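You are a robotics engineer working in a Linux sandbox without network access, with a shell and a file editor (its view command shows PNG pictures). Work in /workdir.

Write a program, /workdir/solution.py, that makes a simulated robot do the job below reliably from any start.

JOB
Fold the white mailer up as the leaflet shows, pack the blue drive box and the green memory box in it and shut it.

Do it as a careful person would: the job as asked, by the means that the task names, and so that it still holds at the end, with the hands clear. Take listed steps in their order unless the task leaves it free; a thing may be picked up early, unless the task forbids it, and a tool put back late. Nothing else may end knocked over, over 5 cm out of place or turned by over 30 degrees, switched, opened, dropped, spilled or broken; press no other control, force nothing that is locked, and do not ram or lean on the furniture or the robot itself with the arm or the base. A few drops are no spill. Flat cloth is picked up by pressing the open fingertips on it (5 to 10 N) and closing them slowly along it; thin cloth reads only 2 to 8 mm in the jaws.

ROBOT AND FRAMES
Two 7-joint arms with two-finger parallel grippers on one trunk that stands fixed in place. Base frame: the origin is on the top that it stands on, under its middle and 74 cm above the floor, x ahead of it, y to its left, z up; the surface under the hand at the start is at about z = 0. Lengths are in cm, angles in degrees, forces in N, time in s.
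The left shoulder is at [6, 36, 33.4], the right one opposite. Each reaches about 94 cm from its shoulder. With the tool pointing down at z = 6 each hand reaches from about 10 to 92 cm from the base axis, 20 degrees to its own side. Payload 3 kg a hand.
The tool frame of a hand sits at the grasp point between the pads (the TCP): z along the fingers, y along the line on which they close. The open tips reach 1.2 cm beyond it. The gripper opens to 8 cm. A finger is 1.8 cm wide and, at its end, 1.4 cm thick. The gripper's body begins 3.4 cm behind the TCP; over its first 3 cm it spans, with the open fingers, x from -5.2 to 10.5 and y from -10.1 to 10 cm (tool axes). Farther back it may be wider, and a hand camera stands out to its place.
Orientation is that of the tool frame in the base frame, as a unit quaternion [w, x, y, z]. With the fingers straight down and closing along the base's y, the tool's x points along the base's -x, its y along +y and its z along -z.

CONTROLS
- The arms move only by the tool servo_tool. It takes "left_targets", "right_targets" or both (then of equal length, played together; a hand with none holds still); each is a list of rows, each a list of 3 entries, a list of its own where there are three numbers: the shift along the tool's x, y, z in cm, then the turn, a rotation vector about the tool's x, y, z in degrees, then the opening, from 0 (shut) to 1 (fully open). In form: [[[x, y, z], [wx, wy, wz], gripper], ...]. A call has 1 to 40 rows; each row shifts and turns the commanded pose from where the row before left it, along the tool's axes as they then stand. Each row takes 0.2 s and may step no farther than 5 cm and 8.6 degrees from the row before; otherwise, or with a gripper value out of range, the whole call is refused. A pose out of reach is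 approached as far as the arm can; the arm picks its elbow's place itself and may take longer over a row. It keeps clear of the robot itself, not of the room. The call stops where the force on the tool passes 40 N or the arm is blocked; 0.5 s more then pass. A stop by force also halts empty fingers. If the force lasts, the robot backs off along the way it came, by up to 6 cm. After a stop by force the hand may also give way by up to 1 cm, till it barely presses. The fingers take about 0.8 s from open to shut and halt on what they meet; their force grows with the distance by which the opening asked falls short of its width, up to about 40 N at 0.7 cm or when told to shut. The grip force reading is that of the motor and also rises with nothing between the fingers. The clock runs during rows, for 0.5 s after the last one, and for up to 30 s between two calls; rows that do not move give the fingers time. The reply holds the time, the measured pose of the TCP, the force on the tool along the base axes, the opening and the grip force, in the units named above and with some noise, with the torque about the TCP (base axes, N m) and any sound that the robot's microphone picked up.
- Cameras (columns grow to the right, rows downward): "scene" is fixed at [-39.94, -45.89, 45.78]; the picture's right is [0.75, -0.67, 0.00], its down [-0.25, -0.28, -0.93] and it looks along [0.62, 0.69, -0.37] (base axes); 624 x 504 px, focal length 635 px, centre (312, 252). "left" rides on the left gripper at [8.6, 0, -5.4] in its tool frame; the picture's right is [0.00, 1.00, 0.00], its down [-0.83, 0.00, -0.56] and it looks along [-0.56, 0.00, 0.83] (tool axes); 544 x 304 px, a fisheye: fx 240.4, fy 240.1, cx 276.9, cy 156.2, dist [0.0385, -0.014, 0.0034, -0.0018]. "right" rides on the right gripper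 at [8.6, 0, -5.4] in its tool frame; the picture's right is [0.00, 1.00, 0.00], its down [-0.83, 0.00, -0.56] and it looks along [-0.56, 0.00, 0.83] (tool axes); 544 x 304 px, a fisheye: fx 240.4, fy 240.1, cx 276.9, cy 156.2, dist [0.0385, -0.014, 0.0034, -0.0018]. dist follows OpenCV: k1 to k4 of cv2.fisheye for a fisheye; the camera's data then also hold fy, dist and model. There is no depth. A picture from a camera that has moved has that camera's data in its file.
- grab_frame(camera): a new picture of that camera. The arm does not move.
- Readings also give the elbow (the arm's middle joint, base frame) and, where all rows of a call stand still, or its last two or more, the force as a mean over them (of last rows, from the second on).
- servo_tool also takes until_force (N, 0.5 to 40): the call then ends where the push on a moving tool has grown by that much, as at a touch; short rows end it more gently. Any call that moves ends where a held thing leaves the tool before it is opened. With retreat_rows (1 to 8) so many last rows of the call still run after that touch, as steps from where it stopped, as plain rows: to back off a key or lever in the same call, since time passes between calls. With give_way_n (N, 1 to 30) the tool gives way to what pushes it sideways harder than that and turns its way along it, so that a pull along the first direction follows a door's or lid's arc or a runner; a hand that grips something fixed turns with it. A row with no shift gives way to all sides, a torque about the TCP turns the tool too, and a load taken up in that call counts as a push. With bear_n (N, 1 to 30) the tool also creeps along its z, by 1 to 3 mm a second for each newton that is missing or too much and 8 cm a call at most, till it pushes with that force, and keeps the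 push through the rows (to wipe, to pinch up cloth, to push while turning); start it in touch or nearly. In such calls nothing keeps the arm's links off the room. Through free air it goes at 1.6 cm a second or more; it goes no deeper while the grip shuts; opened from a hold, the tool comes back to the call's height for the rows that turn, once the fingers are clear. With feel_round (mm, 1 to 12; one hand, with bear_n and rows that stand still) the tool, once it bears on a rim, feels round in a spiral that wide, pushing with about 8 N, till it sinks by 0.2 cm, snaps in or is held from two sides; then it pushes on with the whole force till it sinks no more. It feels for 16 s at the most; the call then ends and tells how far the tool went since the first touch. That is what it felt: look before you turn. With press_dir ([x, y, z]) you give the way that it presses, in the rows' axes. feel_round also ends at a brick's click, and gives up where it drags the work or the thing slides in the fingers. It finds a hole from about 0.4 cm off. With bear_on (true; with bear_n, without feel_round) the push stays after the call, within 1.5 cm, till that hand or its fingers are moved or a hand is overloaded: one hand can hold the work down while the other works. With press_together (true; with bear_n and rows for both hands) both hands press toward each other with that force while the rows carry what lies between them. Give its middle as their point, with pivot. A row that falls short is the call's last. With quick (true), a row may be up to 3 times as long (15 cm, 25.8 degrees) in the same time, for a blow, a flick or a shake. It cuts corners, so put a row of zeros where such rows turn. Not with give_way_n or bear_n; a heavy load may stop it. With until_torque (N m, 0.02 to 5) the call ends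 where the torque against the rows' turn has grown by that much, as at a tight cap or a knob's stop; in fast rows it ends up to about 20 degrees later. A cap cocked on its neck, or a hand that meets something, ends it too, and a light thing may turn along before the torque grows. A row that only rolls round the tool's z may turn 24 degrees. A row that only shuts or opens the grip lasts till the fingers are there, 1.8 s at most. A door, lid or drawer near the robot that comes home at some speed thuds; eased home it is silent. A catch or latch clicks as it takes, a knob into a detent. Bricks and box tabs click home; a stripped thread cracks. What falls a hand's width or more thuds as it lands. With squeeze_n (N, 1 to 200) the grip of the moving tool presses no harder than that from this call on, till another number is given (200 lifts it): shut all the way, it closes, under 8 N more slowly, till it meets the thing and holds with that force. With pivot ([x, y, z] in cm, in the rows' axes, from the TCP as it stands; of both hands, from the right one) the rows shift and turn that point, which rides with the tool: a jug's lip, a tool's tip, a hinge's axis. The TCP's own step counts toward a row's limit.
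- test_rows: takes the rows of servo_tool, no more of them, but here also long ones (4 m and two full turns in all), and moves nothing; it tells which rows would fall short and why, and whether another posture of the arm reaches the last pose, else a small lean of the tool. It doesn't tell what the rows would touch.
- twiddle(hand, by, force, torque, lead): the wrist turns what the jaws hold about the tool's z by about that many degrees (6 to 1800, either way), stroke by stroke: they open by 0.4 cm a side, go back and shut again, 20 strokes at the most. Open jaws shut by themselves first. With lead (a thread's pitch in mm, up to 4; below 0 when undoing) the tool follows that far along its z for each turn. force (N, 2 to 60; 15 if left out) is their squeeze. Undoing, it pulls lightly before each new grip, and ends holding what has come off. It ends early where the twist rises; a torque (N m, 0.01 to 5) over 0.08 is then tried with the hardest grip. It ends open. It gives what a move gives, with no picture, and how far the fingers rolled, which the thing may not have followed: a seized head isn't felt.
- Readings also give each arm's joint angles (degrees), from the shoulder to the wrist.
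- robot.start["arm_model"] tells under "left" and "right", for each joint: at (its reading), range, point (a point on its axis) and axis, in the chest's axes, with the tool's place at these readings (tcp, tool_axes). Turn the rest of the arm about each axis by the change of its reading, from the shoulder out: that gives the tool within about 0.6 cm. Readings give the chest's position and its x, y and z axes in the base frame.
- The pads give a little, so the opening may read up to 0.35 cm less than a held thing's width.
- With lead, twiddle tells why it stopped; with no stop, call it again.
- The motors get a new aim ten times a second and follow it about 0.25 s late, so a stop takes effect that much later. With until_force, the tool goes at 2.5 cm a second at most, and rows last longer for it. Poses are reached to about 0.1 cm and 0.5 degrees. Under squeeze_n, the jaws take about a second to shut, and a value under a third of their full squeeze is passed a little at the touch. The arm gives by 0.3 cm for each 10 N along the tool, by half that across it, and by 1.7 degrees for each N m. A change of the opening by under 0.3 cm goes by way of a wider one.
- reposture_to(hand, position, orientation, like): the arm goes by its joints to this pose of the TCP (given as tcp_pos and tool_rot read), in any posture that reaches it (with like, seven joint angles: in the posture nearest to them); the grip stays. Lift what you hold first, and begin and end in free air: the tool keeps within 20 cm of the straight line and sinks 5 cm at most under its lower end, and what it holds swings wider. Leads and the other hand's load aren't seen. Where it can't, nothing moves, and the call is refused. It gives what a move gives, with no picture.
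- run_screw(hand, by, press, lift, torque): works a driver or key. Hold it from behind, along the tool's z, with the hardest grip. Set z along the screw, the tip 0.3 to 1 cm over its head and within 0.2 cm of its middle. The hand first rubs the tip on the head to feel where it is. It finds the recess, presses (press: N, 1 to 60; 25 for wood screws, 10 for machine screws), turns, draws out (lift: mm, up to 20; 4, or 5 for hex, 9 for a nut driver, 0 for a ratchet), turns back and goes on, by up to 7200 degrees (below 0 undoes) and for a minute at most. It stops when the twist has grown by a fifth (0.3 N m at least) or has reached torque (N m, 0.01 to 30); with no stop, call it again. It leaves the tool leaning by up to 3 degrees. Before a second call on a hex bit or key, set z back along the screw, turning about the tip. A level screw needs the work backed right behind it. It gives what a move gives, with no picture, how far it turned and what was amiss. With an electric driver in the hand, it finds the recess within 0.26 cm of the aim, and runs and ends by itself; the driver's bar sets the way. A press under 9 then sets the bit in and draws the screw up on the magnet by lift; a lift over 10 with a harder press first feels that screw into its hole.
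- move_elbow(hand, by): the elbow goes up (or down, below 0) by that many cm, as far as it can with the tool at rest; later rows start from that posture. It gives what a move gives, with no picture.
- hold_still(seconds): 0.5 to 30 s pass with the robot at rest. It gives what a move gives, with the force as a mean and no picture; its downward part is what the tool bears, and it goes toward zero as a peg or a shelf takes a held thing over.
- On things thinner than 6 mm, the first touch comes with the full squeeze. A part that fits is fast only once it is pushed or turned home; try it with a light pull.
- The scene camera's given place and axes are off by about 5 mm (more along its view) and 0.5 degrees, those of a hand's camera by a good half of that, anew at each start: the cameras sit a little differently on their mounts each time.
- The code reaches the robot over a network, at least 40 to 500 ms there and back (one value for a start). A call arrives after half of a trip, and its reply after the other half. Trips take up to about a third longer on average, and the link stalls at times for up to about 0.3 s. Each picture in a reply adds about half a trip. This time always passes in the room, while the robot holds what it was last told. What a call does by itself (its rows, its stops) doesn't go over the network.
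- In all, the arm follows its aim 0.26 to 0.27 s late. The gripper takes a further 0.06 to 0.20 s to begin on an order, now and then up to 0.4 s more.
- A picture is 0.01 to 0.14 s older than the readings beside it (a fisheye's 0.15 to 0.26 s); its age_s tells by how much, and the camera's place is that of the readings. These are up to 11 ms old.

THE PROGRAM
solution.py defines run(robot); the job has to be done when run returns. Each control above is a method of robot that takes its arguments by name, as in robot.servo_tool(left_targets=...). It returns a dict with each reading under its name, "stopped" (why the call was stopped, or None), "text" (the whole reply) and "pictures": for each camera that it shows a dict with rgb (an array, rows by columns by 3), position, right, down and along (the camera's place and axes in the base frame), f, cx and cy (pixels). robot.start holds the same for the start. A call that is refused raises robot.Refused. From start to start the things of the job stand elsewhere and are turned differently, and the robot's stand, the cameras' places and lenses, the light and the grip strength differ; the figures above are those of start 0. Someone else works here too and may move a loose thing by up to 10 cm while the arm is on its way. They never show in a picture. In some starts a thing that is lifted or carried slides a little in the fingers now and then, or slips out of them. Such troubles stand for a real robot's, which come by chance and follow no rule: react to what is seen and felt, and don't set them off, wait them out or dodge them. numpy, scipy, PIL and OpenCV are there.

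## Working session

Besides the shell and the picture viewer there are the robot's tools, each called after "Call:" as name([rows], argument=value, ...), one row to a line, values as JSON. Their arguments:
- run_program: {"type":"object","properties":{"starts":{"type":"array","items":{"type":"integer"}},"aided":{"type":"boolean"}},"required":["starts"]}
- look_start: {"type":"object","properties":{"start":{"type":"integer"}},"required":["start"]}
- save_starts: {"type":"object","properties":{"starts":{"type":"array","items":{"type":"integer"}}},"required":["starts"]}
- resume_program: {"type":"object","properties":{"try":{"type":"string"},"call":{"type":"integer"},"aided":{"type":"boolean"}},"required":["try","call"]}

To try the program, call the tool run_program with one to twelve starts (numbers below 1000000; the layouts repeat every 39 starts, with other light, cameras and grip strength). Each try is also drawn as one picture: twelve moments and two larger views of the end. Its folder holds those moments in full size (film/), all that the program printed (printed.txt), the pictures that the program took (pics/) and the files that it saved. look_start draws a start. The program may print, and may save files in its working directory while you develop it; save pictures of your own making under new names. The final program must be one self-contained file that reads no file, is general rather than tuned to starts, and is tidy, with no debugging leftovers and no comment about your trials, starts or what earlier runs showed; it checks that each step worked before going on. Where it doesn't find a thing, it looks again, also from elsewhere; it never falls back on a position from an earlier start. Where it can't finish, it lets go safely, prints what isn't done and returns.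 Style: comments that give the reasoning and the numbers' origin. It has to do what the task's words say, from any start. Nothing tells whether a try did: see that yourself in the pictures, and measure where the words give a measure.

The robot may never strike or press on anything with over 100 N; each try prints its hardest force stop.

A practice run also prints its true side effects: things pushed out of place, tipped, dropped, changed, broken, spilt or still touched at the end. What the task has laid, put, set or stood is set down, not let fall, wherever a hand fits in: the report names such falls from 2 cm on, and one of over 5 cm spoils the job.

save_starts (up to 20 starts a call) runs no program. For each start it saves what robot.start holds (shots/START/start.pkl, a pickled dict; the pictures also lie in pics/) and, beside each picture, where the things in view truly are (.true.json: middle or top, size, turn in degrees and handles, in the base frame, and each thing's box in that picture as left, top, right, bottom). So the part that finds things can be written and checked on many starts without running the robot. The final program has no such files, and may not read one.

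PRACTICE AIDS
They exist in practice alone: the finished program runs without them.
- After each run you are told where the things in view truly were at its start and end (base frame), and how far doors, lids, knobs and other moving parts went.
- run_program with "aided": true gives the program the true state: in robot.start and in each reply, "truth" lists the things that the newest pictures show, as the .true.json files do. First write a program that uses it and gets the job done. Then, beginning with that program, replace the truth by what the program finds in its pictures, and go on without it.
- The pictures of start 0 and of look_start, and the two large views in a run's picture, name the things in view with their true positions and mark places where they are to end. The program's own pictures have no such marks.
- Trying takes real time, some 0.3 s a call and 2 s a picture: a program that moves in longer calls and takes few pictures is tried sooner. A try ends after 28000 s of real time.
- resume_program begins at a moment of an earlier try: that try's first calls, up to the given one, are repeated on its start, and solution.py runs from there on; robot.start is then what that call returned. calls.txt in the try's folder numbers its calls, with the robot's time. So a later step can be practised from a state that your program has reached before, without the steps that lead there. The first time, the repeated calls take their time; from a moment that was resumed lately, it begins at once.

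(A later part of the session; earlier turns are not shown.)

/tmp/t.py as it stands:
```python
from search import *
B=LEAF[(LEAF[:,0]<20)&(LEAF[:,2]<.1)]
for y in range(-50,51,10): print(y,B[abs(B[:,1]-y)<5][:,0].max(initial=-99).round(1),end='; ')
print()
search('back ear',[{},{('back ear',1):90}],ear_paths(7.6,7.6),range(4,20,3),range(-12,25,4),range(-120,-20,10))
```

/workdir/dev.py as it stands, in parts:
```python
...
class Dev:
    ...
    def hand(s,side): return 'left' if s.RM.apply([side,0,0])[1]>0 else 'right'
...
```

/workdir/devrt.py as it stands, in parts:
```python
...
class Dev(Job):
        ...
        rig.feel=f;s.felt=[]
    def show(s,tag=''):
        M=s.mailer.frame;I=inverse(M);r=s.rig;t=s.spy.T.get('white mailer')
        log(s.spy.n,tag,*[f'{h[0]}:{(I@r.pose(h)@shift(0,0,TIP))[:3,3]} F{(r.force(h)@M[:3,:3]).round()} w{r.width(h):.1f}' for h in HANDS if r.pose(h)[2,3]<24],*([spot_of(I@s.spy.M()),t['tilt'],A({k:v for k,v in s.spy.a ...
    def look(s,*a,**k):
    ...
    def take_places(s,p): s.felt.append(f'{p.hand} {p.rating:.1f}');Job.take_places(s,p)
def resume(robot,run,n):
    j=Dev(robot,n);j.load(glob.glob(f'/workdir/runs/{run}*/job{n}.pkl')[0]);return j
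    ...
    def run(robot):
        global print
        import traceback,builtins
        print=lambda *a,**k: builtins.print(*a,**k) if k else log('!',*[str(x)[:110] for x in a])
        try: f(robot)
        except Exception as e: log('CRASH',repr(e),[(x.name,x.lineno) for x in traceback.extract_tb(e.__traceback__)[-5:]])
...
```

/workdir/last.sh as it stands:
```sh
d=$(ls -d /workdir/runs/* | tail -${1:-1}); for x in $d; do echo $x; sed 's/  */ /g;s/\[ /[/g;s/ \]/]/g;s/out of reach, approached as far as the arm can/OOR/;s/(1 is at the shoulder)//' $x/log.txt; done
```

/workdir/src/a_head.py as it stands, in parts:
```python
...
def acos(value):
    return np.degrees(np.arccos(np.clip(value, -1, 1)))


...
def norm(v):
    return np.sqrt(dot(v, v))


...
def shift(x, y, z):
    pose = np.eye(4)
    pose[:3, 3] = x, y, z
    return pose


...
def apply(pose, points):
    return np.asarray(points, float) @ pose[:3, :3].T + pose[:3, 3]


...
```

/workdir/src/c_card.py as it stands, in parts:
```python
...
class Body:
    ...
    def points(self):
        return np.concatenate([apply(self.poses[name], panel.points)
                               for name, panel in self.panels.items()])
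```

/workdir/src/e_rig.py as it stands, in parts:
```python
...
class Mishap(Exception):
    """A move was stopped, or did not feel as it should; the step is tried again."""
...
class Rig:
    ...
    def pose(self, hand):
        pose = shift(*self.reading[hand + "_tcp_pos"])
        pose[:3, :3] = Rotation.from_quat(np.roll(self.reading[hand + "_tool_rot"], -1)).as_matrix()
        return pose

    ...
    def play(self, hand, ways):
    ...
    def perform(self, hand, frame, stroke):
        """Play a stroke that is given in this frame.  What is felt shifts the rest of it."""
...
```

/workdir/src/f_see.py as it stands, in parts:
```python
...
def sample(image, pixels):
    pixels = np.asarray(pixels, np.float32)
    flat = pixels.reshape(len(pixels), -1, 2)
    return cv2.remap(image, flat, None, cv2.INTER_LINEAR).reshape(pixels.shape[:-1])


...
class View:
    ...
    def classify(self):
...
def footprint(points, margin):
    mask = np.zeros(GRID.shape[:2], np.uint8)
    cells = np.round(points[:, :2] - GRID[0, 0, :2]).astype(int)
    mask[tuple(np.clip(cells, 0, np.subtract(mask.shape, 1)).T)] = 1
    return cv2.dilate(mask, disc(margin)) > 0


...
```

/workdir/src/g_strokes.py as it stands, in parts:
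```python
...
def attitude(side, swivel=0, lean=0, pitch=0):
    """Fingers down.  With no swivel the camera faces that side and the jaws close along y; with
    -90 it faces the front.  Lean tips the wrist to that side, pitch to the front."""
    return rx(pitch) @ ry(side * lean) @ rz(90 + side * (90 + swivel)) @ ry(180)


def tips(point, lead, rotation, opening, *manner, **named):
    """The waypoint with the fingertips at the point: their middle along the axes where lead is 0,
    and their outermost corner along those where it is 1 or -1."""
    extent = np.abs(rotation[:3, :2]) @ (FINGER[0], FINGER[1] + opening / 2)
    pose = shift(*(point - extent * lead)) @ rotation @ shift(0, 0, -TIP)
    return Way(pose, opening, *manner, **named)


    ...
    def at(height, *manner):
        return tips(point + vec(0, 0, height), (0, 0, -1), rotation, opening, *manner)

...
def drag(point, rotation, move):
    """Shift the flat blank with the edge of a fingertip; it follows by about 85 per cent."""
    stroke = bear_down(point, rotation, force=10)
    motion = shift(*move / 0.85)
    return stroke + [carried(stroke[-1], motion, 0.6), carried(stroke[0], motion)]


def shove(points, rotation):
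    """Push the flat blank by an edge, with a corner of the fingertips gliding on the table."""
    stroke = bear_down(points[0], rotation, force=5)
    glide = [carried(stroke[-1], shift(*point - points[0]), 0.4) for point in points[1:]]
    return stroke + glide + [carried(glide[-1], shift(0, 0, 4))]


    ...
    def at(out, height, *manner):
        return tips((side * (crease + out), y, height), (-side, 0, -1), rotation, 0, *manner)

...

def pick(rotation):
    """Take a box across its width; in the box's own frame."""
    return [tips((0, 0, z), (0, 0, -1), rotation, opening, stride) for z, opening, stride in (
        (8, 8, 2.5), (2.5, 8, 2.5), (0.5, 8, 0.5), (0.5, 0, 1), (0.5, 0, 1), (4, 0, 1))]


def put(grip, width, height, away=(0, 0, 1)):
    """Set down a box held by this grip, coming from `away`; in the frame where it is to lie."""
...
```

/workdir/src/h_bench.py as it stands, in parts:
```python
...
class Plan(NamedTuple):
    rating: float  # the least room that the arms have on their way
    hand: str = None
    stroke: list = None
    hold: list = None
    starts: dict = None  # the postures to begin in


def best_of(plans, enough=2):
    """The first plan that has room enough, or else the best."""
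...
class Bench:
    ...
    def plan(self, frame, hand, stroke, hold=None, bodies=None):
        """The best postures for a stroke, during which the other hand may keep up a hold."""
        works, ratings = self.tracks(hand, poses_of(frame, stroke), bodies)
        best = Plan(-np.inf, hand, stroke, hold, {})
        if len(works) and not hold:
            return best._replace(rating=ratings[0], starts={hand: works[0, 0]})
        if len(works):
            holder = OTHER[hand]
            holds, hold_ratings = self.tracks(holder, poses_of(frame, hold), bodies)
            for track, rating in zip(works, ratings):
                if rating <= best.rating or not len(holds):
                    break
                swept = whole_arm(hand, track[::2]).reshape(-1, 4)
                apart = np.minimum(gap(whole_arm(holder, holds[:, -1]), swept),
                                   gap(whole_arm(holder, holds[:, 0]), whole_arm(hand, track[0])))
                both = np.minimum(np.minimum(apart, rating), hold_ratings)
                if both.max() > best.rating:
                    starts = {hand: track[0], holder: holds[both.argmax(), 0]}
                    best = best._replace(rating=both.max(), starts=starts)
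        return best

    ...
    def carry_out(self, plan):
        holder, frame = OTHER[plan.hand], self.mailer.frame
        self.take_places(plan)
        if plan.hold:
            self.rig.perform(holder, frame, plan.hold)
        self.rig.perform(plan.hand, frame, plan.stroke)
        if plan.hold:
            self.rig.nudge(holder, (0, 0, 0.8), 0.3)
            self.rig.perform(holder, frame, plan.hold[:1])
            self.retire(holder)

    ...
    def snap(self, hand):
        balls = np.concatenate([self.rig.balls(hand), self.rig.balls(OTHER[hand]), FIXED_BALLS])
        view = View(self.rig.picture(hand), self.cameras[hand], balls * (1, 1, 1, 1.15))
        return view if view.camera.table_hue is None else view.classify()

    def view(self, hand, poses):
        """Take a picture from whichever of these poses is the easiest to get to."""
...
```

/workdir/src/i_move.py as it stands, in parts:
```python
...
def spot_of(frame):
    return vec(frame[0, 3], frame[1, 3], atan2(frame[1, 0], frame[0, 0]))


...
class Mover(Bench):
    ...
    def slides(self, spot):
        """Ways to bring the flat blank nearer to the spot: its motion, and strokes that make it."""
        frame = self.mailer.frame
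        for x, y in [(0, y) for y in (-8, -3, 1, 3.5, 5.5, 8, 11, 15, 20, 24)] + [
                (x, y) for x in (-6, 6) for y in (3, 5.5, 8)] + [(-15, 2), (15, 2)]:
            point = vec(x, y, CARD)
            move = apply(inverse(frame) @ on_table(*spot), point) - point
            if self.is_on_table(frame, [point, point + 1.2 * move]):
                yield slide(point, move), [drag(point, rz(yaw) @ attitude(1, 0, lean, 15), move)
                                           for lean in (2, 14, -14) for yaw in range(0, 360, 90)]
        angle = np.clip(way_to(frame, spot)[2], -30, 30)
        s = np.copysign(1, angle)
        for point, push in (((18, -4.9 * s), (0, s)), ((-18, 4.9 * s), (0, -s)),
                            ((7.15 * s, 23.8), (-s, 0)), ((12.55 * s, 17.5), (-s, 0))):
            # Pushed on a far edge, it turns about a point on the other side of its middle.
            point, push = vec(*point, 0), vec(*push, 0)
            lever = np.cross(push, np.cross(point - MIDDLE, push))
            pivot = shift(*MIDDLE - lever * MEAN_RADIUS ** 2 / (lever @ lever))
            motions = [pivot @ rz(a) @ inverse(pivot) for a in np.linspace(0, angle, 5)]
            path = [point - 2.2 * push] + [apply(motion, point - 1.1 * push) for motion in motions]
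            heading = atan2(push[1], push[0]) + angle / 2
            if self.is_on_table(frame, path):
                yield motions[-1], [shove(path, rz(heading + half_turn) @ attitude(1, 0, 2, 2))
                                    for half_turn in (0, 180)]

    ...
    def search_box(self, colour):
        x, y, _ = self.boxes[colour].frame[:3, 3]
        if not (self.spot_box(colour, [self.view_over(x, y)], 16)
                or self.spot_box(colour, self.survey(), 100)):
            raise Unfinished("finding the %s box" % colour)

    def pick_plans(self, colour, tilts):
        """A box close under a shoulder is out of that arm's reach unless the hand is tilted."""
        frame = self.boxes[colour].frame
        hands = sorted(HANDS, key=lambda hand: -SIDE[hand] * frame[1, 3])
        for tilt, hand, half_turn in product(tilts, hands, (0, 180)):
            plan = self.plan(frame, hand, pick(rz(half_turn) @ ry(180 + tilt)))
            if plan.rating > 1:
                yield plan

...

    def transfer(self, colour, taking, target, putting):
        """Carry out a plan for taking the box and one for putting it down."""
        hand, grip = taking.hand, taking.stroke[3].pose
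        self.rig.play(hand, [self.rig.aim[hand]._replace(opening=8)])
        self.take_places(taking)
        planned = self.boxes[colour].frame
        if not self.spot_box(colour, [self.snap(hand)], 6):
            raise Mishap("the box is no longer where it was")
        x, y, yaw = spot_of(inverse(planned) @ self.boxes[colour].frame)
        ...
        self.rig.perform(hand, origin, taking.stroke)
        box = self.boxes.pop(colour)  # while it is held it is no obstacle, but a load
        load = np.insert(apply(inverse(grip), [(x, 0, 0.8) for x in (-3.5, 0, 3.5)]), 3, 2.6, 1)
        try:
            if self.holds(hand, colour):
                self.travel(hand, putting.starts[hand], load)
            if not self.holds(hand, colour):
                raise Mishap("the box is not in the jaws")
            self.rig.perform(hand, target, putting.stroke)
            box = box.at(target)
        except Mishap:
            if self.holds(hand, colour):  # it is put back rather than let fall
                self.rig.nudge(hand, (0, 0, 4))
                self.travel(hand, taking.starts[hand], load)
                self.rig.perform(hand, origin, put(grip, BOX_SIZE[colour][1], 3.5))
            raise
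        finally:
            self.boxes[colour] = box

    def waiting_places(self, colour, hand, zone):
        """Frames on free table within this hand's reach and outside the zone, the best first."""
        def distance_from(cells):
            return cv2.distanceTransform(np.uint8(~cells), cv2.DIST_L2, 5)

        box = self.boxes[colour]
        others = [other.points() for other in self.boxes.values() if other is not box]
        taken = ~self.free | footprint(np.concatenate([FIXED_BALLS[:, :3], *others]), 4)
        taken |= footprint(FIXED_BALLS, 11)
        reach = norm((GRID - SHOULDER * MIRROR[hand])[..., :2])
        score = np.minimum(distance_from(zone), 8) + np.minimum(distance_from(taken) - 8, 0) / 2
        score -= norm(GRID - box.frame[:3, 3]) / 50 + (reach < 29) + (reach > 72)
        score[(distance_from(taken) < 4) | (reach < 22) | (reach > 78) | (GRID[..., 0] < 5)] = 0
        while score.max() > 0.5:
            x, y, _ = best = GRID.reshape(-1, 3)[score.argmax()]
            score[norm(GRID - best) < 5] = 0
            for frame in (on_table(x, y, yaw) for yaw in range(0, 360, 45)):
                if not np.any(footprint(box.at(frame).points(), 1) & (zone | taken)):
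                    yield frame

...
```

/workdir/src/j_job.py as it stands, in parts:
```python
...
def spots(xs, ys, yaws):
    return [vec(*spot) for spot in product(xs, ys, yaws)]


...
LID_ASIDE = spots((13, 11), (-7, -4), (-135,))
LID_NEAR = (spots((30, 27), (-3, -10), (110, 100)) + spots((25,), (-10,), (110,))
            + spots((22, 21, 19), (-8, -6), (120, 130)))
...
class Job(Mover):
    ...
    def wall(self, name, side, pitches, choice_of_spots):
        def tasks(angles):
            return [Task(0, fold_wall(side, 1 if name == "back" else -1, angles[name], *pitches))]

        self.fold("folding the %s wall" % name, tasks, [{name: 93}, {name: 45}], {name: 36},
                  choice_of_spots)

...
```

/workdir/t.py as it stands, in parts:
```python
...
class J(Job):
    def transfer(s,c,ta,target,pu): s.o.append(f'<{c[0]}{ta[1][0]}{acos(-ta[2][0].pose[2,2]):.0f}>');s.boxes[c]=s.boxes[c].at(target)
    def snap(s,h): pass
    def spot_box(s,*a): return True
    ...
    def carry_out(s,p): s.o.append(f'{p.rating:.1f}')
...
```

View /tmp/o.png

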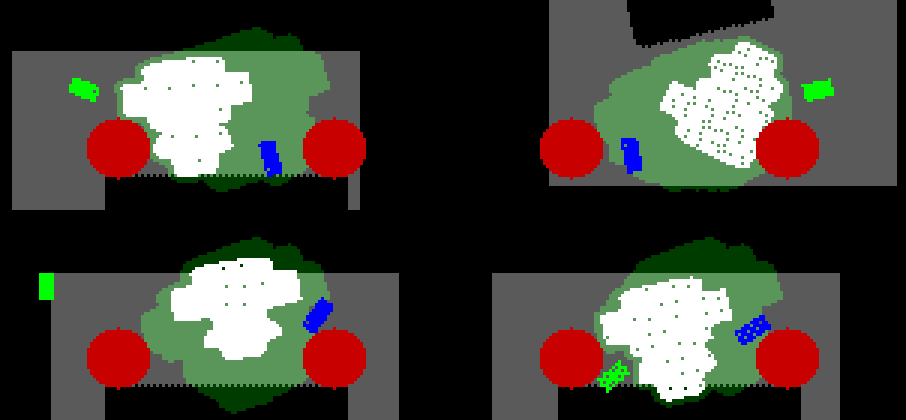

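```bash
cd /workdir; python3 - <<'E'
p='src/h_bench.py';s=open(p).read()
s=s.replace("""    hand: str = None
""","""    frame: np.ndarray = None
    hand: str = None
""").replace("Plan(-np.inf, hand, stroke, hold, {})","Plan(-np.inf, frame, hand, stroke, hold)").replace("OTHER[plan.hand], self.mailer.frame","OTHER[plan.hand], plan.frame")
open(p,'w').write(s)
p='src/g_strokes.py';s=open(p).read()
s=s.replace("def pick(rotation):","def pick(along, rotation):").replace("tips((0, 0, z), (0, 0, -1), rotation, opening, stride)","tips((along, 0, z), (0, 0, -1), rotation, opening, stride)")
open(p,'w').write(s)
p='src/i_move.py';s=open(p).read()
s=s.replace("""            plan = self.plan(frame, hand, pick(rz(half_turn) @ ry(180 + tilt)))
""","""            along = 2.5 * sin(tilt) * cos(half_turn)
            plan = self.plan(frame, hand, pick(along, rz(half_turn) @ ry(180 + tilt)))
""")
s=s.replace("def transfer(self, colour, taking, target, putting):","def transfer(self, colour, taking, putting):").replace("""            self.rig.perform(hand, target, putting.stroke)
            box = box.at(target)""","""            self.rig.perform(hand, putting.frame, putting.stroke)
            box = box.at(putting.frame)""")
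a=s.index('    def waiting_places')
s=s[:a]+'''    def taken_cells(self, colour):
        taken = ~self.free | footprint(POST_BALLS[:1], 6) | footprint(FIXED_BALLS[len(POST_BALLS):], 10)
        for name, box in self.boxes.items():
            taken |= footprint(box.points(), 3) & (name != colour)
        return taken

    def draw_out(self, colour):
        """Drag a box into the open from between the robot's feet, where no hand can grip it."""
        box = self.boxes[colour]
        top = apply(box.frame, (0, 0, BOX_SIZE[colour][2]))
        taken = self.taken_cells(colour) | footprint(self.mailer.points(), 0)

        def hindrance(move):
            swept = np.concatenate([box.points() + move * t for t in (0.4, 0.7, 1)])
            return np.sum(taken & footprint(swept, 0)) - norm(FIXED_BALLS[:, :3] - top - move).min()

        move = min((length * vec(cos(angle), sin(angle), 0)
                    for length in (6, 10, 14) for angle in range(-75, 76, 15)), key=hindrance)
        plan = best_of(self.plan(np.eye(4), hand, drag(top, rz(yaw) @ attitude(1, 0, lean, 4), move))
                       for lean in (30, -30, 48, -48) for yaw in range(0, 360, 30) for hand in HANDS)
        self.carry_out(plan)
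        self.boxes[colour] = box.at(shift(*move) @ box.frame)
        self.search_box(colour)

    def waiting_places(self, colour, hand, zone):
        """Frames on free table within this hand's reach and outside the zone, the best first."""
        def distance_from(cells):
            return cv2.distanceTransform(np.uint8(~cells), cv2.DIST_L2, 5)

        box, taken = self.boxes[colour], self.taken_cells(colour)
        reach = norm((GRID - SHOULDER * MIRROR[hand])[..., :2])
        score = np.minimum(distance_from(zone), 8) + np.minimum(distance_from(taken) - 8, 0) / 2
        score -= norm(GRID - box.frame[:3, 3]) / 50 + (reach < 29) + (reach > 72)
        score[(distance_from(taken) < 4) | (reach < 22) | (reach > 78) | (GRID[..., 0] < 5)] = 0
        while score.max() > 0.5:
            x, y, _ = best = GRID.reshape(-1, 3)[score.argmax()]
            score[norm(GRID - best) < 5] = 0
            for frame in (on_table(x, y, yaw) for yaw in range(0, 360, 45)):
                if not np.any(footprint(box.at(frame).points(), 1) & (zone | taken)):
                    yield frame

    def set_aside(self, colour, zone):
        """Put a box where it is out of the way and easily taken, or at least drag it nearer."""
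        for taking in self.pick_plans(colour, (0, 15, -15, 30, -30, 42, -42)):
            stroke = put(taking.stroke[3].pose, BOX_SIZE[colour][1], 3.5)
            putting = best_of((self.plan(frame, taking.hand, stroke)
                               for frame in self.waiting_places(colour, taking.hand, zone)), 1.5)
            if putting.rating > 1:
                self.transfer(colour, taking, putting)
                if not self.spot_box(colour, [self.snap(taking.hand)], 6):
                    raise Mishap("the box is not where it was put")
                return
        self.draw_out(colour)


'''
open(p,'w').write(s)
p='t.py';s=open(p).read()
s=s.replace("c,ta,target,pu): s.o.append(f'<{c[0]}{ta[1][0]}{acos(-ta[2][0].pose[2,2]):.0f}>');s.boxes[c]=s.boxes[c].at(target)","c,ta,pu): s.o.append(f'<{c[0]}{ta.hand[0]}{acos(-ta.stroke[0].pose[2,2]):.0f}>');s.boxes[c]=s.boxes[c].at(pu.frame)\n    def search_box(s,c): s.o[-1]='<drag%s %s>'%(s.o[-1],spot_of(s.boxes[c].frame).round())")
open(p,'w').write(s)
E
python3 t.py 16,20,25,32 | cut -c1-200; sed -i 's/j.fold()/j.fold_up()/' solution.py
```

```text
16 <bl15> (27,-3,99) 2.6 1.5 0.7 2.8 2.8 2.8 (27,-10,100) 2.7 (27,5,95) 2.2  3s
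20 <drag2.5 [18. 16. 11.]> <bl0> (8,-0,-89) 1.3 1.8 (13,-4,-135) 2.1 (22,-6,130) 2.4 2.9 2.8 (27,-10,110) 2.1 (27,5,108) 2.2  6s
25 (27,-3,99) 2.4 1.6 1.9 <br42> (22,-8,120) 2.3 (19,-8,120) 1.1 (21,-8,120) 2.2 (27,-10,110) 2.1 (24,5,108) 2.2  4s
32 <drag2.6 [ 29. -24. 125.]> <br0> (27,-3,102) 2.4 1.8 2.3 (22,-8,120) 2.3 (19,-8,120) 1.1 (21,-8,120) 2.2 (27,-10,110) 2.1 (24,5,108) 2.2  4s
```

Call:
run_program(starts=[10,8,32], aided=true)

```text
start 10: the program ran to its end; ended at 376 s after 406 calls; force stops 0; side effects: none; picture: runs/079_start10/film.png
truly, at the start (base frame, cm): white mailer middle [21.1, -2.2, 0.2], turned 90.0 degrees; blue drive box middle [30.6, -29.8, 0.8], turned -65.0 degrees; white mailer inside top [20.7, -2.2, 0.3], turned 90.0 degrees; green memory box middle [29.6, 29.7, 0.8], turned 146.0 degrees
truly, at the end (base frame, cm): white mailer middle [21.1, -2.2, 0.2], turned 90.0 degrees; blue drive box middle [30.6, -29.8, 0.8], turned -65.0 degrees; green memory box middle [29.6, 29.7, 0.8], turned 146.0 degrees
truly, parts that move: white mailer left inner wall turns from 90 (shut) to 0 (open) degrees: 0 at the start, 0 to 0 on the way, 0 at the end; white mailer front wall turns from 90 (shut) to 0 (open) degrees: 0 at the start, 0 to 0 on the way, 0 at the end; white mailer left front ear turns from 90 (shut) to 0 (open) degrees: -0 at the start, -0 to -0 on the way, -0 at the end; white mailer left outer wall turns from 90 (shut) to 0 (open) degrees: -0 at the start, -0 to -0 on the way, -0 at the end; white mailer right front ear turns from 90 (shut) to 0 (open) degrees: -0 at the start, -0 to -0 on the way, -0 at the end; white mailer left wall top turns from 90 (shut) to 0 (open) degrees: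 0 at the start, 0 to 0 on the way, 0 at the end; white mailer right outer wall turns from 90 (shut) to 0 (open) degrees: -0 at the start, -0 to -0 on the way, -0 at the end; white mailer back wall turns from 90 (shut) to 0 (open) degrees: -0 at the start, -0 to -0 on the way, -0 at the end

start 8: the program ran to its end; ended at 379 s after 406 calls; force stops 0; side effects: none; picture: runs/079_start8/film.png
truly, at the start (base frame, cm): white mailer middle [8.9, -17.5, 0.2], turned -74.0 degrees; blue drive box middle [20.0, 11.1, 0.8], turned -78.0 degrees; white mailer inside top [9.3, -17.3, 0.3], turned -74.0 degrees; green memory box middle [34.5, -42.1, 0.8], turned -82.0 degrees; mailer leaflet middle [48.9, -5.1, 13.3], turned -70.0 degrees; mug middle [63.0, -65.0, 4.8], turned -50.0 degrees; insulating tape middle [66.0, -51.0, 1.0], turned -90.0 degrees; white mailer right lid wing middle [27.5, -22.4, 0.2], turned to 0.0 degrees (shut 90.0, open 0.0); white mailer right inner wall middle [13.8, -35.1, 0.2], turned to 0.0 degrees (shut 90.0, open 0.0); white mailer right back ear middle [19.7, -25.7, 0.2], turned to 0.0 degrees (shut 90.0, open 0.0); white mailer right wall top middle [13.0, -32.0, 0.2], turned to 0.0 degrees (shut 90.0, open 0.0); white mailer tuck flap middle [32.3, -10.9, 0.2], turned to -0.0 degrees (shut 90.0, open 0.0); white mailer right outer wall middle [12.1, -28.8, 0.2], turned to -0.0 degrees (shut 90.0, open 0.0)
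truly, at the end (base frame, cm): white mailer middle [8.9, -17.5, 0.2], turned -74.0 degrees; blue drive box middle [20.0, 11.1, 0.8], turned -78.0 degrees; white mailer inside top [9.3, -17.3, 0.3], turned -74.0 degrees; green memory box middle [34.5, -42.1, 0.8], turned -82.0 degrees
truly, parts that move: white mailer right lid wing turns from 90 (shut) to 0 (open) degrees: 0 at the start, 0 to 0 on the way, 0 at the end; white mailer right inner wall turns from 90 (shut) to 0 (open) degrees: 0 at the start, 0 to 0 on the way, 0 at the end; white mailer right back ear turns from 90 (shut) to 0 (open) degrees: 0 at the start, 0 to 0 on the way, 0 at the end; white mailer right wall top turns from 90 (shut) to 0 (open) degrees: 0 at the start, 0 to 0 on the way, 0 at the end; white mailer tuck flap turns from 90 (shut) to 0 (open) degrees: -0 at the start, -0 to -0 on the way, -0 at the end; white mailer right outer wall turns from 90 (shut) to 0 (open) degrees: -0 at the start, -0 to -0 on the way, -0 at the end; white mailer left lid wing turns from 90 (shut) to 0 (open) degrees: 0 at the start, 0 to 0 on the way, 0 at the end; white mailer lid turns from 90 (shut) to 0 (open) degrees: -0 at the start, -0 to -0 on the way, -0 at the end

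start 32: the program ran to its end; ended at 503 s after 407 calls; force stops 0; side effects: none; picture: runs/079_start32/film.png
truly, at the start (base frame, cm): white mailer middle [19.7, 4.5, 0.2], turned 102.0 degrees; blue drive box middle [15.4, -24.5, 0.8], turned 125.0 degrees; white mailer inside top [19.4, 4.4, 0.3], turned 102.0 degrees; green memory box middle [0.0, 22.0, 0.8], turned -47.0 degrees; white mailer left front ear middle [30.0, -4.5, 0.2], turned to -0.0 degrees (shut 90.0, open 0.0); white mailer left inner wall middle [23.5, -13.4, 0.2], turned to 0.0 degrees (shut 90.0, open 0.0); white mailer left wall top middle [22.8, -10.3, 0.2], turned to 0.0 degrees (shut 90.0, open 0.0); white mailer left outer wall middle [22.1, -7.1, 0.2], turned to -0.0 degrees (shut 90.0, open 0.0); white mailer front wall middle [27.9, 6.2, 0.2], turned to 0.0 degrees (shut 90.0, open 0.0)
truly, at the end (base frame, cm): white mailer middle [19.7, 4.5, 0.2], turned 102.0 degrees; blue drive box middle [15.4, -24.5, 0.8], turned 125.0 degrees; white mailer inside top [19.4, 4.4, 0.3], turned 102.0 degrees; green memory box middle [0.0, 22.0, 0.8], turned -47.0 degrees
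truly, parts that move: white mailer left front ear turns from 90 (shut) to 0 (open) degrees: -0 at the start, -0 to -0 on the way, -0 at the end; white mailer left inner wall turns from 90 (shut) to 0 (open) degrees: 0 at the start, 0 to 0 on the way, 0 at the end; white mailer left wall top turns from 90 (shut) to 0 (open) degrees: 0 at the start, 0 to 0 on the way, 0 at the end; white mailer left outer wall turns from 90 (shut) to 0 (open) degrees: -0 at the start, -0 to -0 on the way, -0 at the end; white mailer front wall turns from 90 (shut) to 0 (open) degrees: 0 at the start, 0 to 0 on the way, 0 at the end; white mailer left back ear turns from 90 (shut) to 0 (open) degrees: 0 at the start, 0 to 0 on the way, 0 at the end; white mailer back wall turns from 90 (shut) to 0 (open) degrees: -0 at the start, -0 to -0 on the way, -0 at the end; white mailer left lid wing turns from 90 (shut) to 0 (open) degrees: 0 at the start, 0 to 0 on the way, 0 at the end
```

```bash
cd /workdir; ./last.sh 3 | grep -v posture | grep -v '>> stopped' | cut -c1-200
```

```text
/workdir/runs/079_start10
(6, 36) -60 z6:11.5(50,0) z11:11.0(80,0) z16:10.5(80,0) z21:9.5(80,0) z26:10.5(80,0)
(6, 36) -25 z11:-
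(0, 0) 30 z3:6.0(50,0) z7:4.0(50,0) z10:3.5(80,0) z14:2.5(80,0) z20:2.5(80,0) z30:2.5(80,0) z45:2.5(80,0) z60:2.5(80,0)
(0, 0) 70 z3:- z10:-
/workdir/runs/079_start32
(6, 36) -60 z6:11.5(50,0) z11:11.0(80,0) z16:10.5(80,0) z21:9.5(80,0) z26:10.5(80,0)
(6, 36) -25 z11:-
(0, 0) 30 z3:6.0(50,0) z7:4.0(50,0) z10:3.5(80,0) z14:2.5(80,0) z20:2.5(80,0) z30:2.5(80,0) z45:2.5(80,0) z60:2.5(80,0)
(0, 0) 70 z3:- z10:-
/workdir/runs/079_start8
(6, 36) -60 z6:11.5(50,0) z11:11.0(80,0) z16:10.5(80,0) z21:9.5(80,0) z26:10.5(80,0)
(6, 36) -25 z11:-
(0, 0) 30 z3:6.0(50,0) z7:4.0(50,0) z10:3.5(80,0) z14:2.5(80,0) z20:2.5(80,0) z30:2.5(80,0) z45:2.5(80,0) z60:2.5(80,0)
(0, 0) 70 z3:- z10:-
```

```bash
cd /workdir; cat > mk.sh <<'E'
# ./mk.sh 'code'  (fresh start)   or   ./mk.sh RUN CALL 'code'  (resume); code goes into run(), j = job
if [ $# -eq 1 ]; then H="j=Dev(robot)"; C="$1"; else H="j=resume(robot,'$1',$2)"; C="$3"; fi
printf "exec(open('/workdir/devrt.py').read())\n@guard\ndef run(robot):\n    %s;rig=j.rig\n" "$H" > /workdir/solution.py; echo "$C" | sed 's/^/    /' >> /workdir/solution.py
E
chmod +x mk.sh; ./mk.sh 'j.get_acquainted();j.fold_up()'; cat solution.py
```

```text
exec(open('/workdir/devrt.py').read())
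@guard
def run(robot):
    j=Dev(robot);rig=j.rig
    j.get_acquainted();j.fold_up()
```

Call:
run_program(starts=[8,32], aided=true)

```text
start 8: the program ran to its end; ended at 717 s after 281 calls; force stops 7, the hardest at 52 N; side effects: none; picture: runs/080_start8/film.png
truly, at the start (base frame, cm): white mailer middle [8.9, -17.5, 0.2], turned -74.0 degrees; blue drive box middle [20.0, 11.1, 0.8], turned -78.0 degrees; white mailer inside top [9.3, -17.3, 0.3], turned -74.0 degrees; green memory box middle [34.5, -42.1, 0.8], turned -82.0 degrees; mailer leaflet middle [48.9, -5.1, 13.3], turned -70.0 degrees; mug middle [63.0, -65.0, 4.8], turned -50.0 degrees; insulating tape middle [66.0, -51.0, 1.0], turned -90.0 degrees; white mailer right lid wing middle [27.5, -22.4, 0.2], turned to 0.0 degrees (shut 90.0, open 0.0); white mailer right inner wall middle [13.8, -35.1, 0.2], turned to 0.0 degrees (shut 90.0, open 0.0); white mailer right back ear middle [19.7, -25.7, 0.2], turned to 0.0 degrees (shut 90.0, open 0.0); white mailer right wall top middle [13.0, -32.0, 0.2], turned to 0.0 degrees (shut 90.0, open 0.0); white mailer tuck flap middle [32.3, -10.9, 0.2], turned to -0.0 degrees (shut 90.0, open 0.0); white mailer right outer wall middle [12.1, -28.8, 0.2], turned to -0.0 degrees (shut 90.0, open 0.0)
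truly, at the end (base frame, cm): white mailer middle [25.4, -9.6, 0.2], turned 114.0 degrees; blue drive box middle [37.1, 23.0, 0.8], turned -90.0 degrees; white mailer inside top [25.1, -9.7, 0.3], turned 114.0 degrees; green memory box middle [27.1, -46.1, 0.8], turned -73.0 degrees; white mailer right inner wall middle [21.3, 0.0, 6.9], turned to 39.0 degrees (shut 90.0, open 0.0); white mailer right front ear middle [26.9, 0.7, 3.8], turned to 82.1 degrees (shut 90.0, open 0.0); white mailer front wall middle [32.2, -6.6, 2.4], turned to 49.2 degrees (shut 90.0, open 0.0); white mailer lid middle [13.4, -14.8, 8.1], turned to -0.3 degrees (shut 90.0, open 0.0); white mailer tuck flap middle [8.3, -17.0, 13.7], turned to -0.0 degrees (shut 90.0, open 0.0); white mailer left front ear middle [34.4, -16.0, 3.7], turned to 66.3 degrees (shut 90.0, open 0.0); white mailer right back ear middle [16.7, -3.7, 3.8], turned to 82.5 degrees (shut 90.0, open 0.0); white mailer right lid wing middle [9.4, -5.8, 8.2], turned to 0.2 degrees (shut 90.0, open 0.0); white mailer right outer wall middle [21.1, 0.4, 2.3], turned to 46.9 degrees (shut 90.0, open 0.0); white mailer back wall middle [18.6, -12.5, 2.3], turned to 45.8 degrees (shut 90.0, open 0.0); white mailer left back ear middle [23.9, -20.6, 3.7], turned to 65.4 degrees (shut 90.0, open 0.0); white mailer left lid wing middle [17.3, -23.9, 8.2], turned to 0.2 degrees (shut 90.0, open 0.0)
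truly, parts that move: white mailer right lid wing turns from 90 (shut) to 0 (open) degrees: 0 at the start, 0 to 0.2 on the way, 0.2 at the end; white mailer right inner wall turns from 90 (shut) to 0 (open) degrees: 0 at the start, 0 to 76.1 on the way, 39 at the end; white mailer right back ear turns from 90 (shut) to 0 (open) degrees: 0 at the start, 0 to 144.3 on the way, 82.5 at the end; white mailer right wall top turns from 90 (shut) to 0 (open) degrees: 0 at the start, 0 to 96.7 on the way, 55.3 at the end; white mailer tuck flap turns from 90 (shut) to 0 (open) degrees: -0 at the start, -0 to -0 on the way, -0 at the end; white mailer right outer wall turns from 90 (shut) to 0 (open) degrees: -0 at the start, -0.1 to 89.3 on the way, 46.9 at the end; white mailer left lid wing turns from 90 (shut) to 0 (open) degrees: 0 at the start, 0 to 0.2 on the way, 0.2 at the end; white mailer left back ear turns from 90 (shut) to 0 (open) degrees: 0 at the start, 0 to 143.6 on the way, 65.4 at the end

start 32: the program ran to its end; ended at 275 s after 113 calls; force stops 0; side effects: none; picture: runs/080_start32/film.png
truly, at the start (base frame, cm): white mailer middle [19.7, 4.5, 0.2], turned 102.0 degrees; blue drive box middle [15.4, -24.5, 0.8], turned 125.0 degrees; white mailer inside top [19.4, 4.4, 0.3], turned 102.0 degrees; green memory box middle [0.0, 22.0, 0.8], turned -47.0 degrees; white mailer left front ear middle [30.0, -4.5, 0.2], turned to -0.0 degrees (shut 90.0, open 0.0); white mailer left inner wall middle [23.5, -13.4, 0.2], turned to 0.0 degrees (shut 90.0, open 0.0); white mailer left wall top middle [22.8, -10.3, 0.2], turned to 0.0 degrees (shut 90.0, open 0.0); white mailer left outer wall middle [22.1, -7.1, 0.2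], turned to -0.0 degrees (shut 90.0, open 0.0); white mailer front wall middle [27.9, 6.2, 0.2], turned to 0.0 degrees (shut 90.0, open 0.0)
truly, at the end (base frame, cm): white mailer middle [27.4, -2.5, 0.2], turned 104.0 degrees; blue drive box middle [27.7, 31.8, 0.8], turned -135.0 degrees; white mailer inside top [27.0, -2.6, 0.3], turned 104.0 degrees; green memory box middle [0.0, 22.0, 0.8], turned -47.0 degrees; white mailer left back ear middle [23.9, -12.4, 3.8], turned to 82.2 degrees (shut 90.0, open 0.0); white mailer left wall top middle [31.1, -17.1, 0.2], turned to 0.0 degrees (shut 90.0, open 0.0); white mailer left outer wall middle [30.3, -13.9, 0.2], turned to 0.0 degrees (shut 90.0, open 0.0); white mailer left inner wall middle [31.9, -20.2, 0.2], turned to -0.0 degrees (shut 90.0, open 0.0); white mailer left front ear middle [38.0, -11.0, 0.2], turned to 0.0 degrees (shut 90.0, open 0.0); white mailer left lid wing middle [15.4, -15.6, 5.6], turned to 0.1 degrees (shut 90.0, open 0.0); white mailer front wall middle [35.5, -0.4, 0.2], turned to 0.5 degrees (shut 90.0, open 0.0); white mailer back wall middle [20.1, -4.3, 2.2], turned to 42.9 degrees (shut 90.0, open 0.0); white mailer lid middle [13.1, -6.1, 5.5], turned to -27.6 degrees (shut 90.0, open 0.0); white mailer right back ear middle [19.6, 4.7, 3.8], turned to 81.0 degrees (shut 90.0, open 0.0); white mailer tuck flap middle [5.8, -7.9, 7.5], turned to -1.3 degrees (shut 90.0, open 0.0); white mailer right front ear middle [32.8, 10.1, 0.2], turned to 1.3 degrees (shut 90.0, open 0.0)
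truly, parts that move: white mailer left front ear turns from 90 (shut) to 0 (open) degrees: -0 at the start, -0 to -0 on the way, 0 at the end; white mailer left inner wall turns from 90 (shut) to 0 (open) degrees: 0 at the start, 0 to 0 on the way, -0 at the end; white mailer left wall top turns from 90 (shut) to 0 (open) degrees: 0 at the start, 0 to 0 on the way, 0 at the end; white mailer left outer wall turns from 90 (shut) to 0 (open) degrees: -0 at the start, -0 to 0.1 on the way, 0 at the end; white mailer front wall turns from 90 (shut) to 0 (open) degrees: 0 at the start, 0 to 0.5 on the way, 0.5 at the end; white mailer right outer wall turns from 90 (shut) to 0 (open) degrees: -0 at the start, -0 to 1.1 on the way, 0.6 at the end; white mailer right wall top turns from 90 (shut) to 0 (open) degrees: 0 at the start, 0 to 0 on the way, 0 at the end; white mailer right front ear turns from 90 (shut) to 0 (open) degrees: -0 at the start, -0 to 1.4 on the way, 1.3 at the end
```

```bash
cd /workdir; sed -i 's/$x\/log.txt; done/$x\/log.txt | grep -v posture | sed "s\/: the force on the tool passed its limit\/\/;s\/ (the readings.*\/\/" | cut -c1-${2:-200}; done/' last.sh; ./last.sh 2
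```

```text
/workdir/runs/080_start32
57 t121 left 2.5 l10:0.15 right 1.7 left 2.9 l10:0.17 see [27.2 -2.7 103.] | true [-0. -0. 0.] 
74 t168 left 2.6 r21:0.18 l6:-0.00 l15:0.00 see [27.2 -2.6 102.9] rbe82 | true [-0.1 -0. 0.1] 
94 t224 right 1.8 l21:0.30 r6:-0.07 r15:0.00 see [27.2 -2.6 102.9] lbe82 | true [-0.1 -0. 0.1] 
! folding a back ear: the mailer does not look as it should
96 t228 see [27.2 -2.7 103.1] | true [-0. -0.1 -0.1] 
107 t263 left 2.4 see [27.2 -2.7 103.1] B45 | true [0.1 -0.3 0.9] L-28
! folding the back wall: the mailer does not look as it should
113 t274 see [27.2 -2.7 103.1] | true [0.1 -0.3 0.9] L-28
CRASH Mishap('the mailer does not look as it should') [('fold', 100), ('attempt', 39), ('<lambda>', 101), ('look', 47), ('look', 211)]
/workdir/runs/080_start8
 20>> stopped in row 14 (left hand) at 40 N
! moving the mailer: stopped in row 14 (left hand) at 40 N
24 t43 left 3.0 l5:0.00 see [9. -18.5 -79.7] | true [-0.1 -0. -0.3] 
 27>> stopped in row 7 (left hand) at 40 N
! moving the mailer: stopped in row 7 (left hand) at 40 N
31 t58 left 2.9 l5:0.00 see [9.1 -18.8 -81.] | true [-0.1 -0.2 0.] 
 35>> stopped in row 5 (left hand) at 40 N
! moving the mailer: stopped in row 5 (left hand) at 40 N
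39 t74 left 2.9 l5:0.09 see [9. -18.8 -81.1] | true [-0.1 -0.1 0.1] 
 43>> stopped in row 10 (left hand) at 40 N
! moving the mailer: stopped in row 10 (left hand) at 40 N
47 t92 left 2.9 l5:0.09 see [9. -19.5 -84.5] | true [-0. -0.1 0.5] 
53 t109 left 2.9 l5:0.07 see [8.9 -20.6 -89.7] | true [-0.1 -0.1 -0.3] 
61 t129 right 1.6 r5:0.00 see [8.5 -20.5 -90.1] | true [0.1 0.3 0.1] 
81 t180 left 1.6 left 0.6 l10:0.31 see [6.9 -1.2 -89.2] | true [-0. 0. 0.2] 
 REFUSED it found no way there; nothing moved right [-15.6, -29.8, 3.3, 141.1, -6.1, 102.0, -13.0] [51.0, -9.0, -44.0, 161.0, -103.0, 26.0, 65.0] [6.6, 13.8, 57.7, 169.7, -2.1, 1.6, -23.4]
! folding a back ear: it found no way there; nothing moved
87 t192 right 1.2 see [6.9 -1.3 -89.1] | true [-0.1 0. 0.1] 
107 t242 right 1.2 l21:0.26 r6:-0.08 r15:0.29 see [6.8 -1.2 -88.9] rbe83 | true [0.1 -0. -0.1] 
128 t293 left 1.6 r21:0.26 l6:-0.11 l15:0.37 see [6.6 -1.3 -89.4] lbe84 | true [-0. 0.2 0.4] 
134 t312 right 2.9 see [13.2 -4.1 -134.4] | true [-0. -0.3 0.4] 
141 t339 left 2.1 see [13.1 -4. -134.2] B44 | true [-0.1 -0.1 0.2] 
147 t358 left 2.8 see [21. -8. 120.5] | true [-0. -0.2 0.5] 
161 t399 left 2.2 r21:0.00 l6:0.00 l15:0.00 see [21. -8. 120.5] rfe84 | true [0. -0.2 0.5] 
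179 t445 right 2.0 l21:0.28 r6:0.09 r15:0.11 see [20.9 -7.9 121.] lfe84 | true [-0.1 -0.2 0.] 
185 t463 left 2.7 see [21.1 -6. 130.1] | true [-0.1 -0.2 -0.1] 
193 t490 left 2.5 see [20.8 -6.2 129.7] F44 | true [0. -0.1 0.3] 
198 t504 left 2.9 see [26.9 -9.9 110.6] | true [0.1 -0.2 0.4] lfe77
 202>> stopped in row 34 (right hand) at 41 N
! rolling a side over: stopped in row 34 (right hand) at 41 N (the readi
210 t532 left 2.0 see [26.8 -9.8 110.6] B43 ro4 | true [-0. -0.2 0.4] ro0 lfe77
 214>> stopped in row 35 (right hand) at 43 N
! rolling a side over: stopped in row 35 (right hand) at 43 N (the readi
222 t561 left 1.9 see [26.7 -9.8 110.7] | true [-0. -0.2 0.3] lbe79 lfe76
246 t632 left 1.9 l6:0.00 l15:0.00 l22:0.00 see [26.7 -9.8 110.7] F86 B84 ro90 rt90 ri90 | true [-0. 0.1 0.3] ri39 rt55 ro50 lbe67 B45 lfe68 F49
! rolling a side over: the mailer does not look as it should
252 t641 see [26.2 -9.8 112.4] F45 B49 L-7 rfe58 rbe88 rw60 ro57 rt87 lfe54 lbe66 | true [-0.2 -0.4 -1.4] rw0 ri39 rbe82 rt55 ro50 L-0 B45 lfe68 F49 rfe82
 271>> stopped in row 40 (left hand) at 52 N
! rolling a side over: stopped in row 40 (left hand) at 52 N (the readin
280 t717 left 2.4 l6:-0.97 l15:0.34 see [25.2 -9.4 113.9] F49 ro50 | true [-0.3 -0.1 0.1] rw0 ri39 rbe82 rt55 ro47 L-0 lfe66 rfe82
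CRASH Unfinished('rolling a side over') [('run', 5), ('fold_up', 144), ('side', 129), ('fold', 100), ('attempt', 41)]
```

```bash
cd /workdir
python3 - <<'E'
p='src/i_move.py';s=open(p).read()
s=s.replace("""[shove(path, rz(heading + half_turn) @ attitude(1, 0, 2, 2))
                                    for half_turn in (0, 180)]""","""[shove(path, rz(heading) @ attitude(1, swivel, 6, 3))
                                    for swivel in (0, 180)]""")
open(p,'w').write(s)
p='src/j_job.py';s=open(p).read()
s=s.replace("""tasks, [{name: 93}, {name: 45}], {name: 36},
                  choice_of_spots)""","""tasks, [{name: a} for a in (6, 20, 93, 45)],
                  {name: 36}, choice_of_spots)""").replace("spots((30, 27), (-3, -10), (110, 100))","spots((32, 30, 27), (-3, -10), (110, 100))")
open(p,'w').write(s)
p='src/h_bench.py';s=open(p).read()
s=s.replace("""        return view if view.camera.table_hue is None else view.classify()
""","""        if self.free is not None:  # an outline tells nothing unless the table is behind it
            view.clear &= sample(np.float32(self.free), (view.ground - GRID[0, 0])[..., 1::-1]) > 0.9
            view.classify()
        return view
""")
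open(p,'w').write(s)
p='devrt.py';s=open(p).read()
s=s.replace("def resume(","""    def trace(s,h,stroke,every=1,tag=''):
        for k in range(0,len(stroke),every): s.rig.play(h,[w._replace(pose=s.mailer.frame@w.pose) for w in stroke[k:k+every]]);s.show(f'{tag}{min(k+every,len(stroke))-1}',[h])
def resume(""").replace("def show(s,tag=''):","def show(s,tag='',hs=HANDS):").replace("for h in HANDS if r.pose(h)[2,3]<24]","for h in hs if r.pose(h)[2,3]<26]")
open(p,'w').write(s)
E
./mk.sh 080_start8 198 "a=j.mailer.angles;hold=hold_walls(-1,a['back'],a['front']);p=j.plan_fold(j.mailer.frame,[Task(1,roll_side(1,3),hold)],[{'back':84,'front':86}]);j.take_places(p);rig.picture('right');rig.picture('left')
j.trace('right',hold[:2],2);j.trace('right',hold[2:],2);rig.picture('right')"
```

```text
(no output)
```

Call:
resume_program(try="080_start8", call=198, aided=true)

```text
start 8: the program ran to its end; ended at 520 s after 11 calls; force stops 5, the hardest at 41 N; side effects: mailer left front ear is still touched; mailer left back ear is still touched; picture: runs/081_start8/film.png
truly, at the start (base frame, cm): white mailer middle [8.9, -17.5, 0.2], turned -74.0 degrees; blue drive box middle [20.0, 11.1, 0.8], turned -78.0 degrees; white mailer inside top [9.3, -17.3, 0.3], turned -74.0 degrees; green memory box middle [34.5, -42.1, 0.8], turned -82.0 degrees; mailer leaflet middle [48.9, -5.1, 13.3], turned -70.0 degrees; mug middle [63.0, -65.0, 4.8], turned -50.0 degrees; insulating tape middle [66.0, -51.0, 1.0], turned -90.0 degrees; white mailer right lid wing middle [27.5, -22.4, 0.2], turned to 0.0 degrees (shut 90.0, open 0.0); white mailer right inner wall middle [13.8, -35.1, 0.2], turned to 0.0 degrees (shut 90.0, open 0.0); white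 mailer right back ear middle [19.7, -25.7, 0.2], turned to 0.0 degrees (shut 90.0, open 0.0); white mailer right wall top middle [13.0, -32.0, 0.2], turned to 0.0 degrees (shut 90.0, open 0.0); white mailer tuck flap middle [32.3, -10.9, 0.2], turned to -0.0 degrees (shut 90.0, open 0.0); white mailer right outer wall middle [12.1, -28.8, 0.2], turned to -0.0 degrees (shut 90.0, open 0.0)
truly, at the end (base frame, cm): white mailer middle [26.8, -9.8, 0.2], turned 111.0 degrees; blue drive box middle [37.1, 23.0, 0.8], turned -90.0 degrees; white mailer inside top [26.4, -9.9, 0.3], turned 111.0 degrees; green memory box middle [34.5, -42.1, 0.8], turned -82.0 degrees; white mailer left front ear middle [35.6, -16.1, 3.8], turned to 75.7 degrees (shut 90.0, open 0.0); white mailer right inner wall middle [20.3, 7.3, 0.2], turned to 0.0 degrees (shut 90.0, open 0.0); white mailer left back ear middle [24.7, -20.0, 3.8], turned to 82.9 degrees (shut 90.0, open 0.0); white mailer left outer wall middle [31.0, -20.8, 0.2], turned to 0.9 degrees (shut 90.0, open 0.0); white mailer right wall top middle [21.4, 4.3, 0.2], turned to 0.0 degrees (shut 90.0, open 0.0); white mailer right outer wall middle [22.6, 1.3, 0.2], turned to 0.1 degrees (shut 90.0, open 0.0); white mailer front wall middle [33.8, -7.1, 2.1], turned to 42.8 degrees (shut 90.0, open 0.0); white mailer back wall middle [19.9, -12.4, 2.3], turned to 46.7 degrees (shut 90.0, open 0.0); white mailer left lid wing middle [18.1, -23.7, 8.3], turned to 0.2 degrees (shut 90.0, open 0.0); white mailer right front ear middle [29.1, 0.6, 3.8], turned to 80.9 degrees (shut 90.0, open 0.0); white mailer right back ear middle [18.4, -3.5, 3.8], turned to 81.8 degrees (shut 90.0, open 0.0); white mailer lid middle [14.6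, -14.4, 8.2], turned to -0.4 degrees (shut 90.0, open 0.0)
truly, parts that move: white mailer right lid wing turns from 90 (shut) to 0 (open) degrees: 0 at the start, 0 to 0.2 on the way, 0.2 at the end; white mailer right inner wall turns from 90 (shut) to 0 (open) degrees: 0 at the start, 0 to 0 on the way, 0 at the end; white mailer right back ear turns from 90 (shut) to 0 (open) degrees: 0 at the start, 0 to 144 on the way, 81.8 at the end; white mailer right wall top turns from 90 (shut) to 0 (open) degrees: 0 at the start, 0 to 0 on the way, 0 at the end; white mailer tuck flap turns from 90 (shut) to 0 (open) degrees: -0 at the start, -0 to -0 on the way, -0 at the end; white mailer right outer wall turns from 90 (shut) to 0 (open) degrees: -0 at the start, -0 to 0.2 on the way, 0.1 at the end; white mailer left lid wing turns from 90 (shut) to 0 (open) degrees: 0 at the start, 0 to 0.2 on the way, 0.2 at the end; white mailer left back ear turns from 90 (shut) to 0 (open) degrees: 0 at the start, 0 to 143.6 on the way, 82.9 at the end
```

```bash
cd /workdir; ./last.sh; grep -n "def shold" -A22 dev.py | cut -c1-220 | tail -26
```

```text
/workdir/runs/081_start8
204 1 r:[-7.9 1.2 7.9] F[0. -0. -0.] w8.0 [0.1 0. 0.4] 0 lfe76 rfe81
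205 1 r:[-7.8 0.9 7.6] F[-1. -1. 30.] w7.9 [0.1 -0.1 0.4] 0 lfe76 rfe81
206 3 r:[-7.8 0. 7.5] F[-3. -4. 36.] w7.9 [0.1 0. 0.4] 0 lfe76 B50 rfe81
207 5 r:[-7.8 -0.5 7.3] F[-3. -7. 33.] w7.8 [0.1 0. 0.4] 0 lfe76 B55 rfe81
208 7 r:[-7.8 -0.6 7.] F[-2. -8. 34.] w7.9 [0.1 0. 0.4] 0 lfe76 B55 rfe81
 209>> stopped in row 3 (right hand) at 41 N
CRASH Mishap('stopped in row 3 (right hand) at 41 N
139:def shold(d,s,B=41,F=44,lean=78):
140-    h=d.hand(s);sy=np.sign(pose(s,180,lean).inv().apply([0,1,0])[1])
141-    P=lambda y,z,w,p:d.W([8.1*s,y,z],pose(s,180,lean,p),w/8,(-.89,sy*w/2,1.22))
142-    cy=lambda t:5.4+3.95*cs(t)-4.85*sn(t)
143-    y0=cy(B)-.25;y1=8.25-cy(F)
144-    d.jump(h,P(4,13,8,0),[20,24,1,155,110,71,0]);d.go(h,P(4,13,8,0),P(y0,8.5,8,-8));d.go(h,P(y0,6.7,8,-8),step=.5)
145-    a=A(y0,6.7,8,-8)
146-    for b in((y0,5.6,8,-8),(y1,5.3,8,-8),(y1,5.1,8,-1),(2.5,5.05,5,0),(1.5,4.9,3,0),(.7,4.55,1.4,0),(.2,4.1,.4,0)):
147-        d.go(h,*[P(*(a+(b-a)*t)) for t in(.25,.5,.75,1)],step=.15,turn=2);a=A(*b)
148-        if b[1]==5.6: d.pic(h)
149-        d.show('S',h)
150-def ik5(h,p,R,j5):
151-    sg=1 if h=='left' else -1;lim=np.array(AM[h]['range'],float);fl=p-R.apply([0,0,20.7])
152-    def res(q):
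153-        t,Q,P,X=fk(h,q);return np.r_[(t-p)*5,(Q*R.inv()).as_rotvec(degrees=True)*2,(q[4]-j5)/20]
154-    q=A(np.degrees(np.arctan2(36-sg*fl[1],fl[0]-6)),18,0,150,j5,15,-45)
155-    q[6]=min(np.arange(-200,115,10),key=lambda a:(fk(h,np.r_[q[:6],a])[1]*R.inv()).magnitude())
156-    return least_squares(res,np.clip(q,lim[:,0]+1,lim[:,1]-1),bounds=lim.T,max_nfev=40,ftol=1e-3).x
157-def roll(d,s,y=-.3):
158-    h=d.hand(s)
159-    K=lambda x,z,w=4,l=0:d.W([s*x,y,z],pose(s,-90,l),w/8,(0,np.sign(pose(s,-90).inv().apply([-s,0,0])[1])*(1.34+w/2),1.22))
160-    from model import ik;q=ik5(h,*K(5,2)[:2],-40 if h=='left' else -20)
161-    for t in np.linspace(0,1,8): q=ik(h,*K(5+10*t,2+9*t,4-4*t,-12*t)[:2],q)[0]
```

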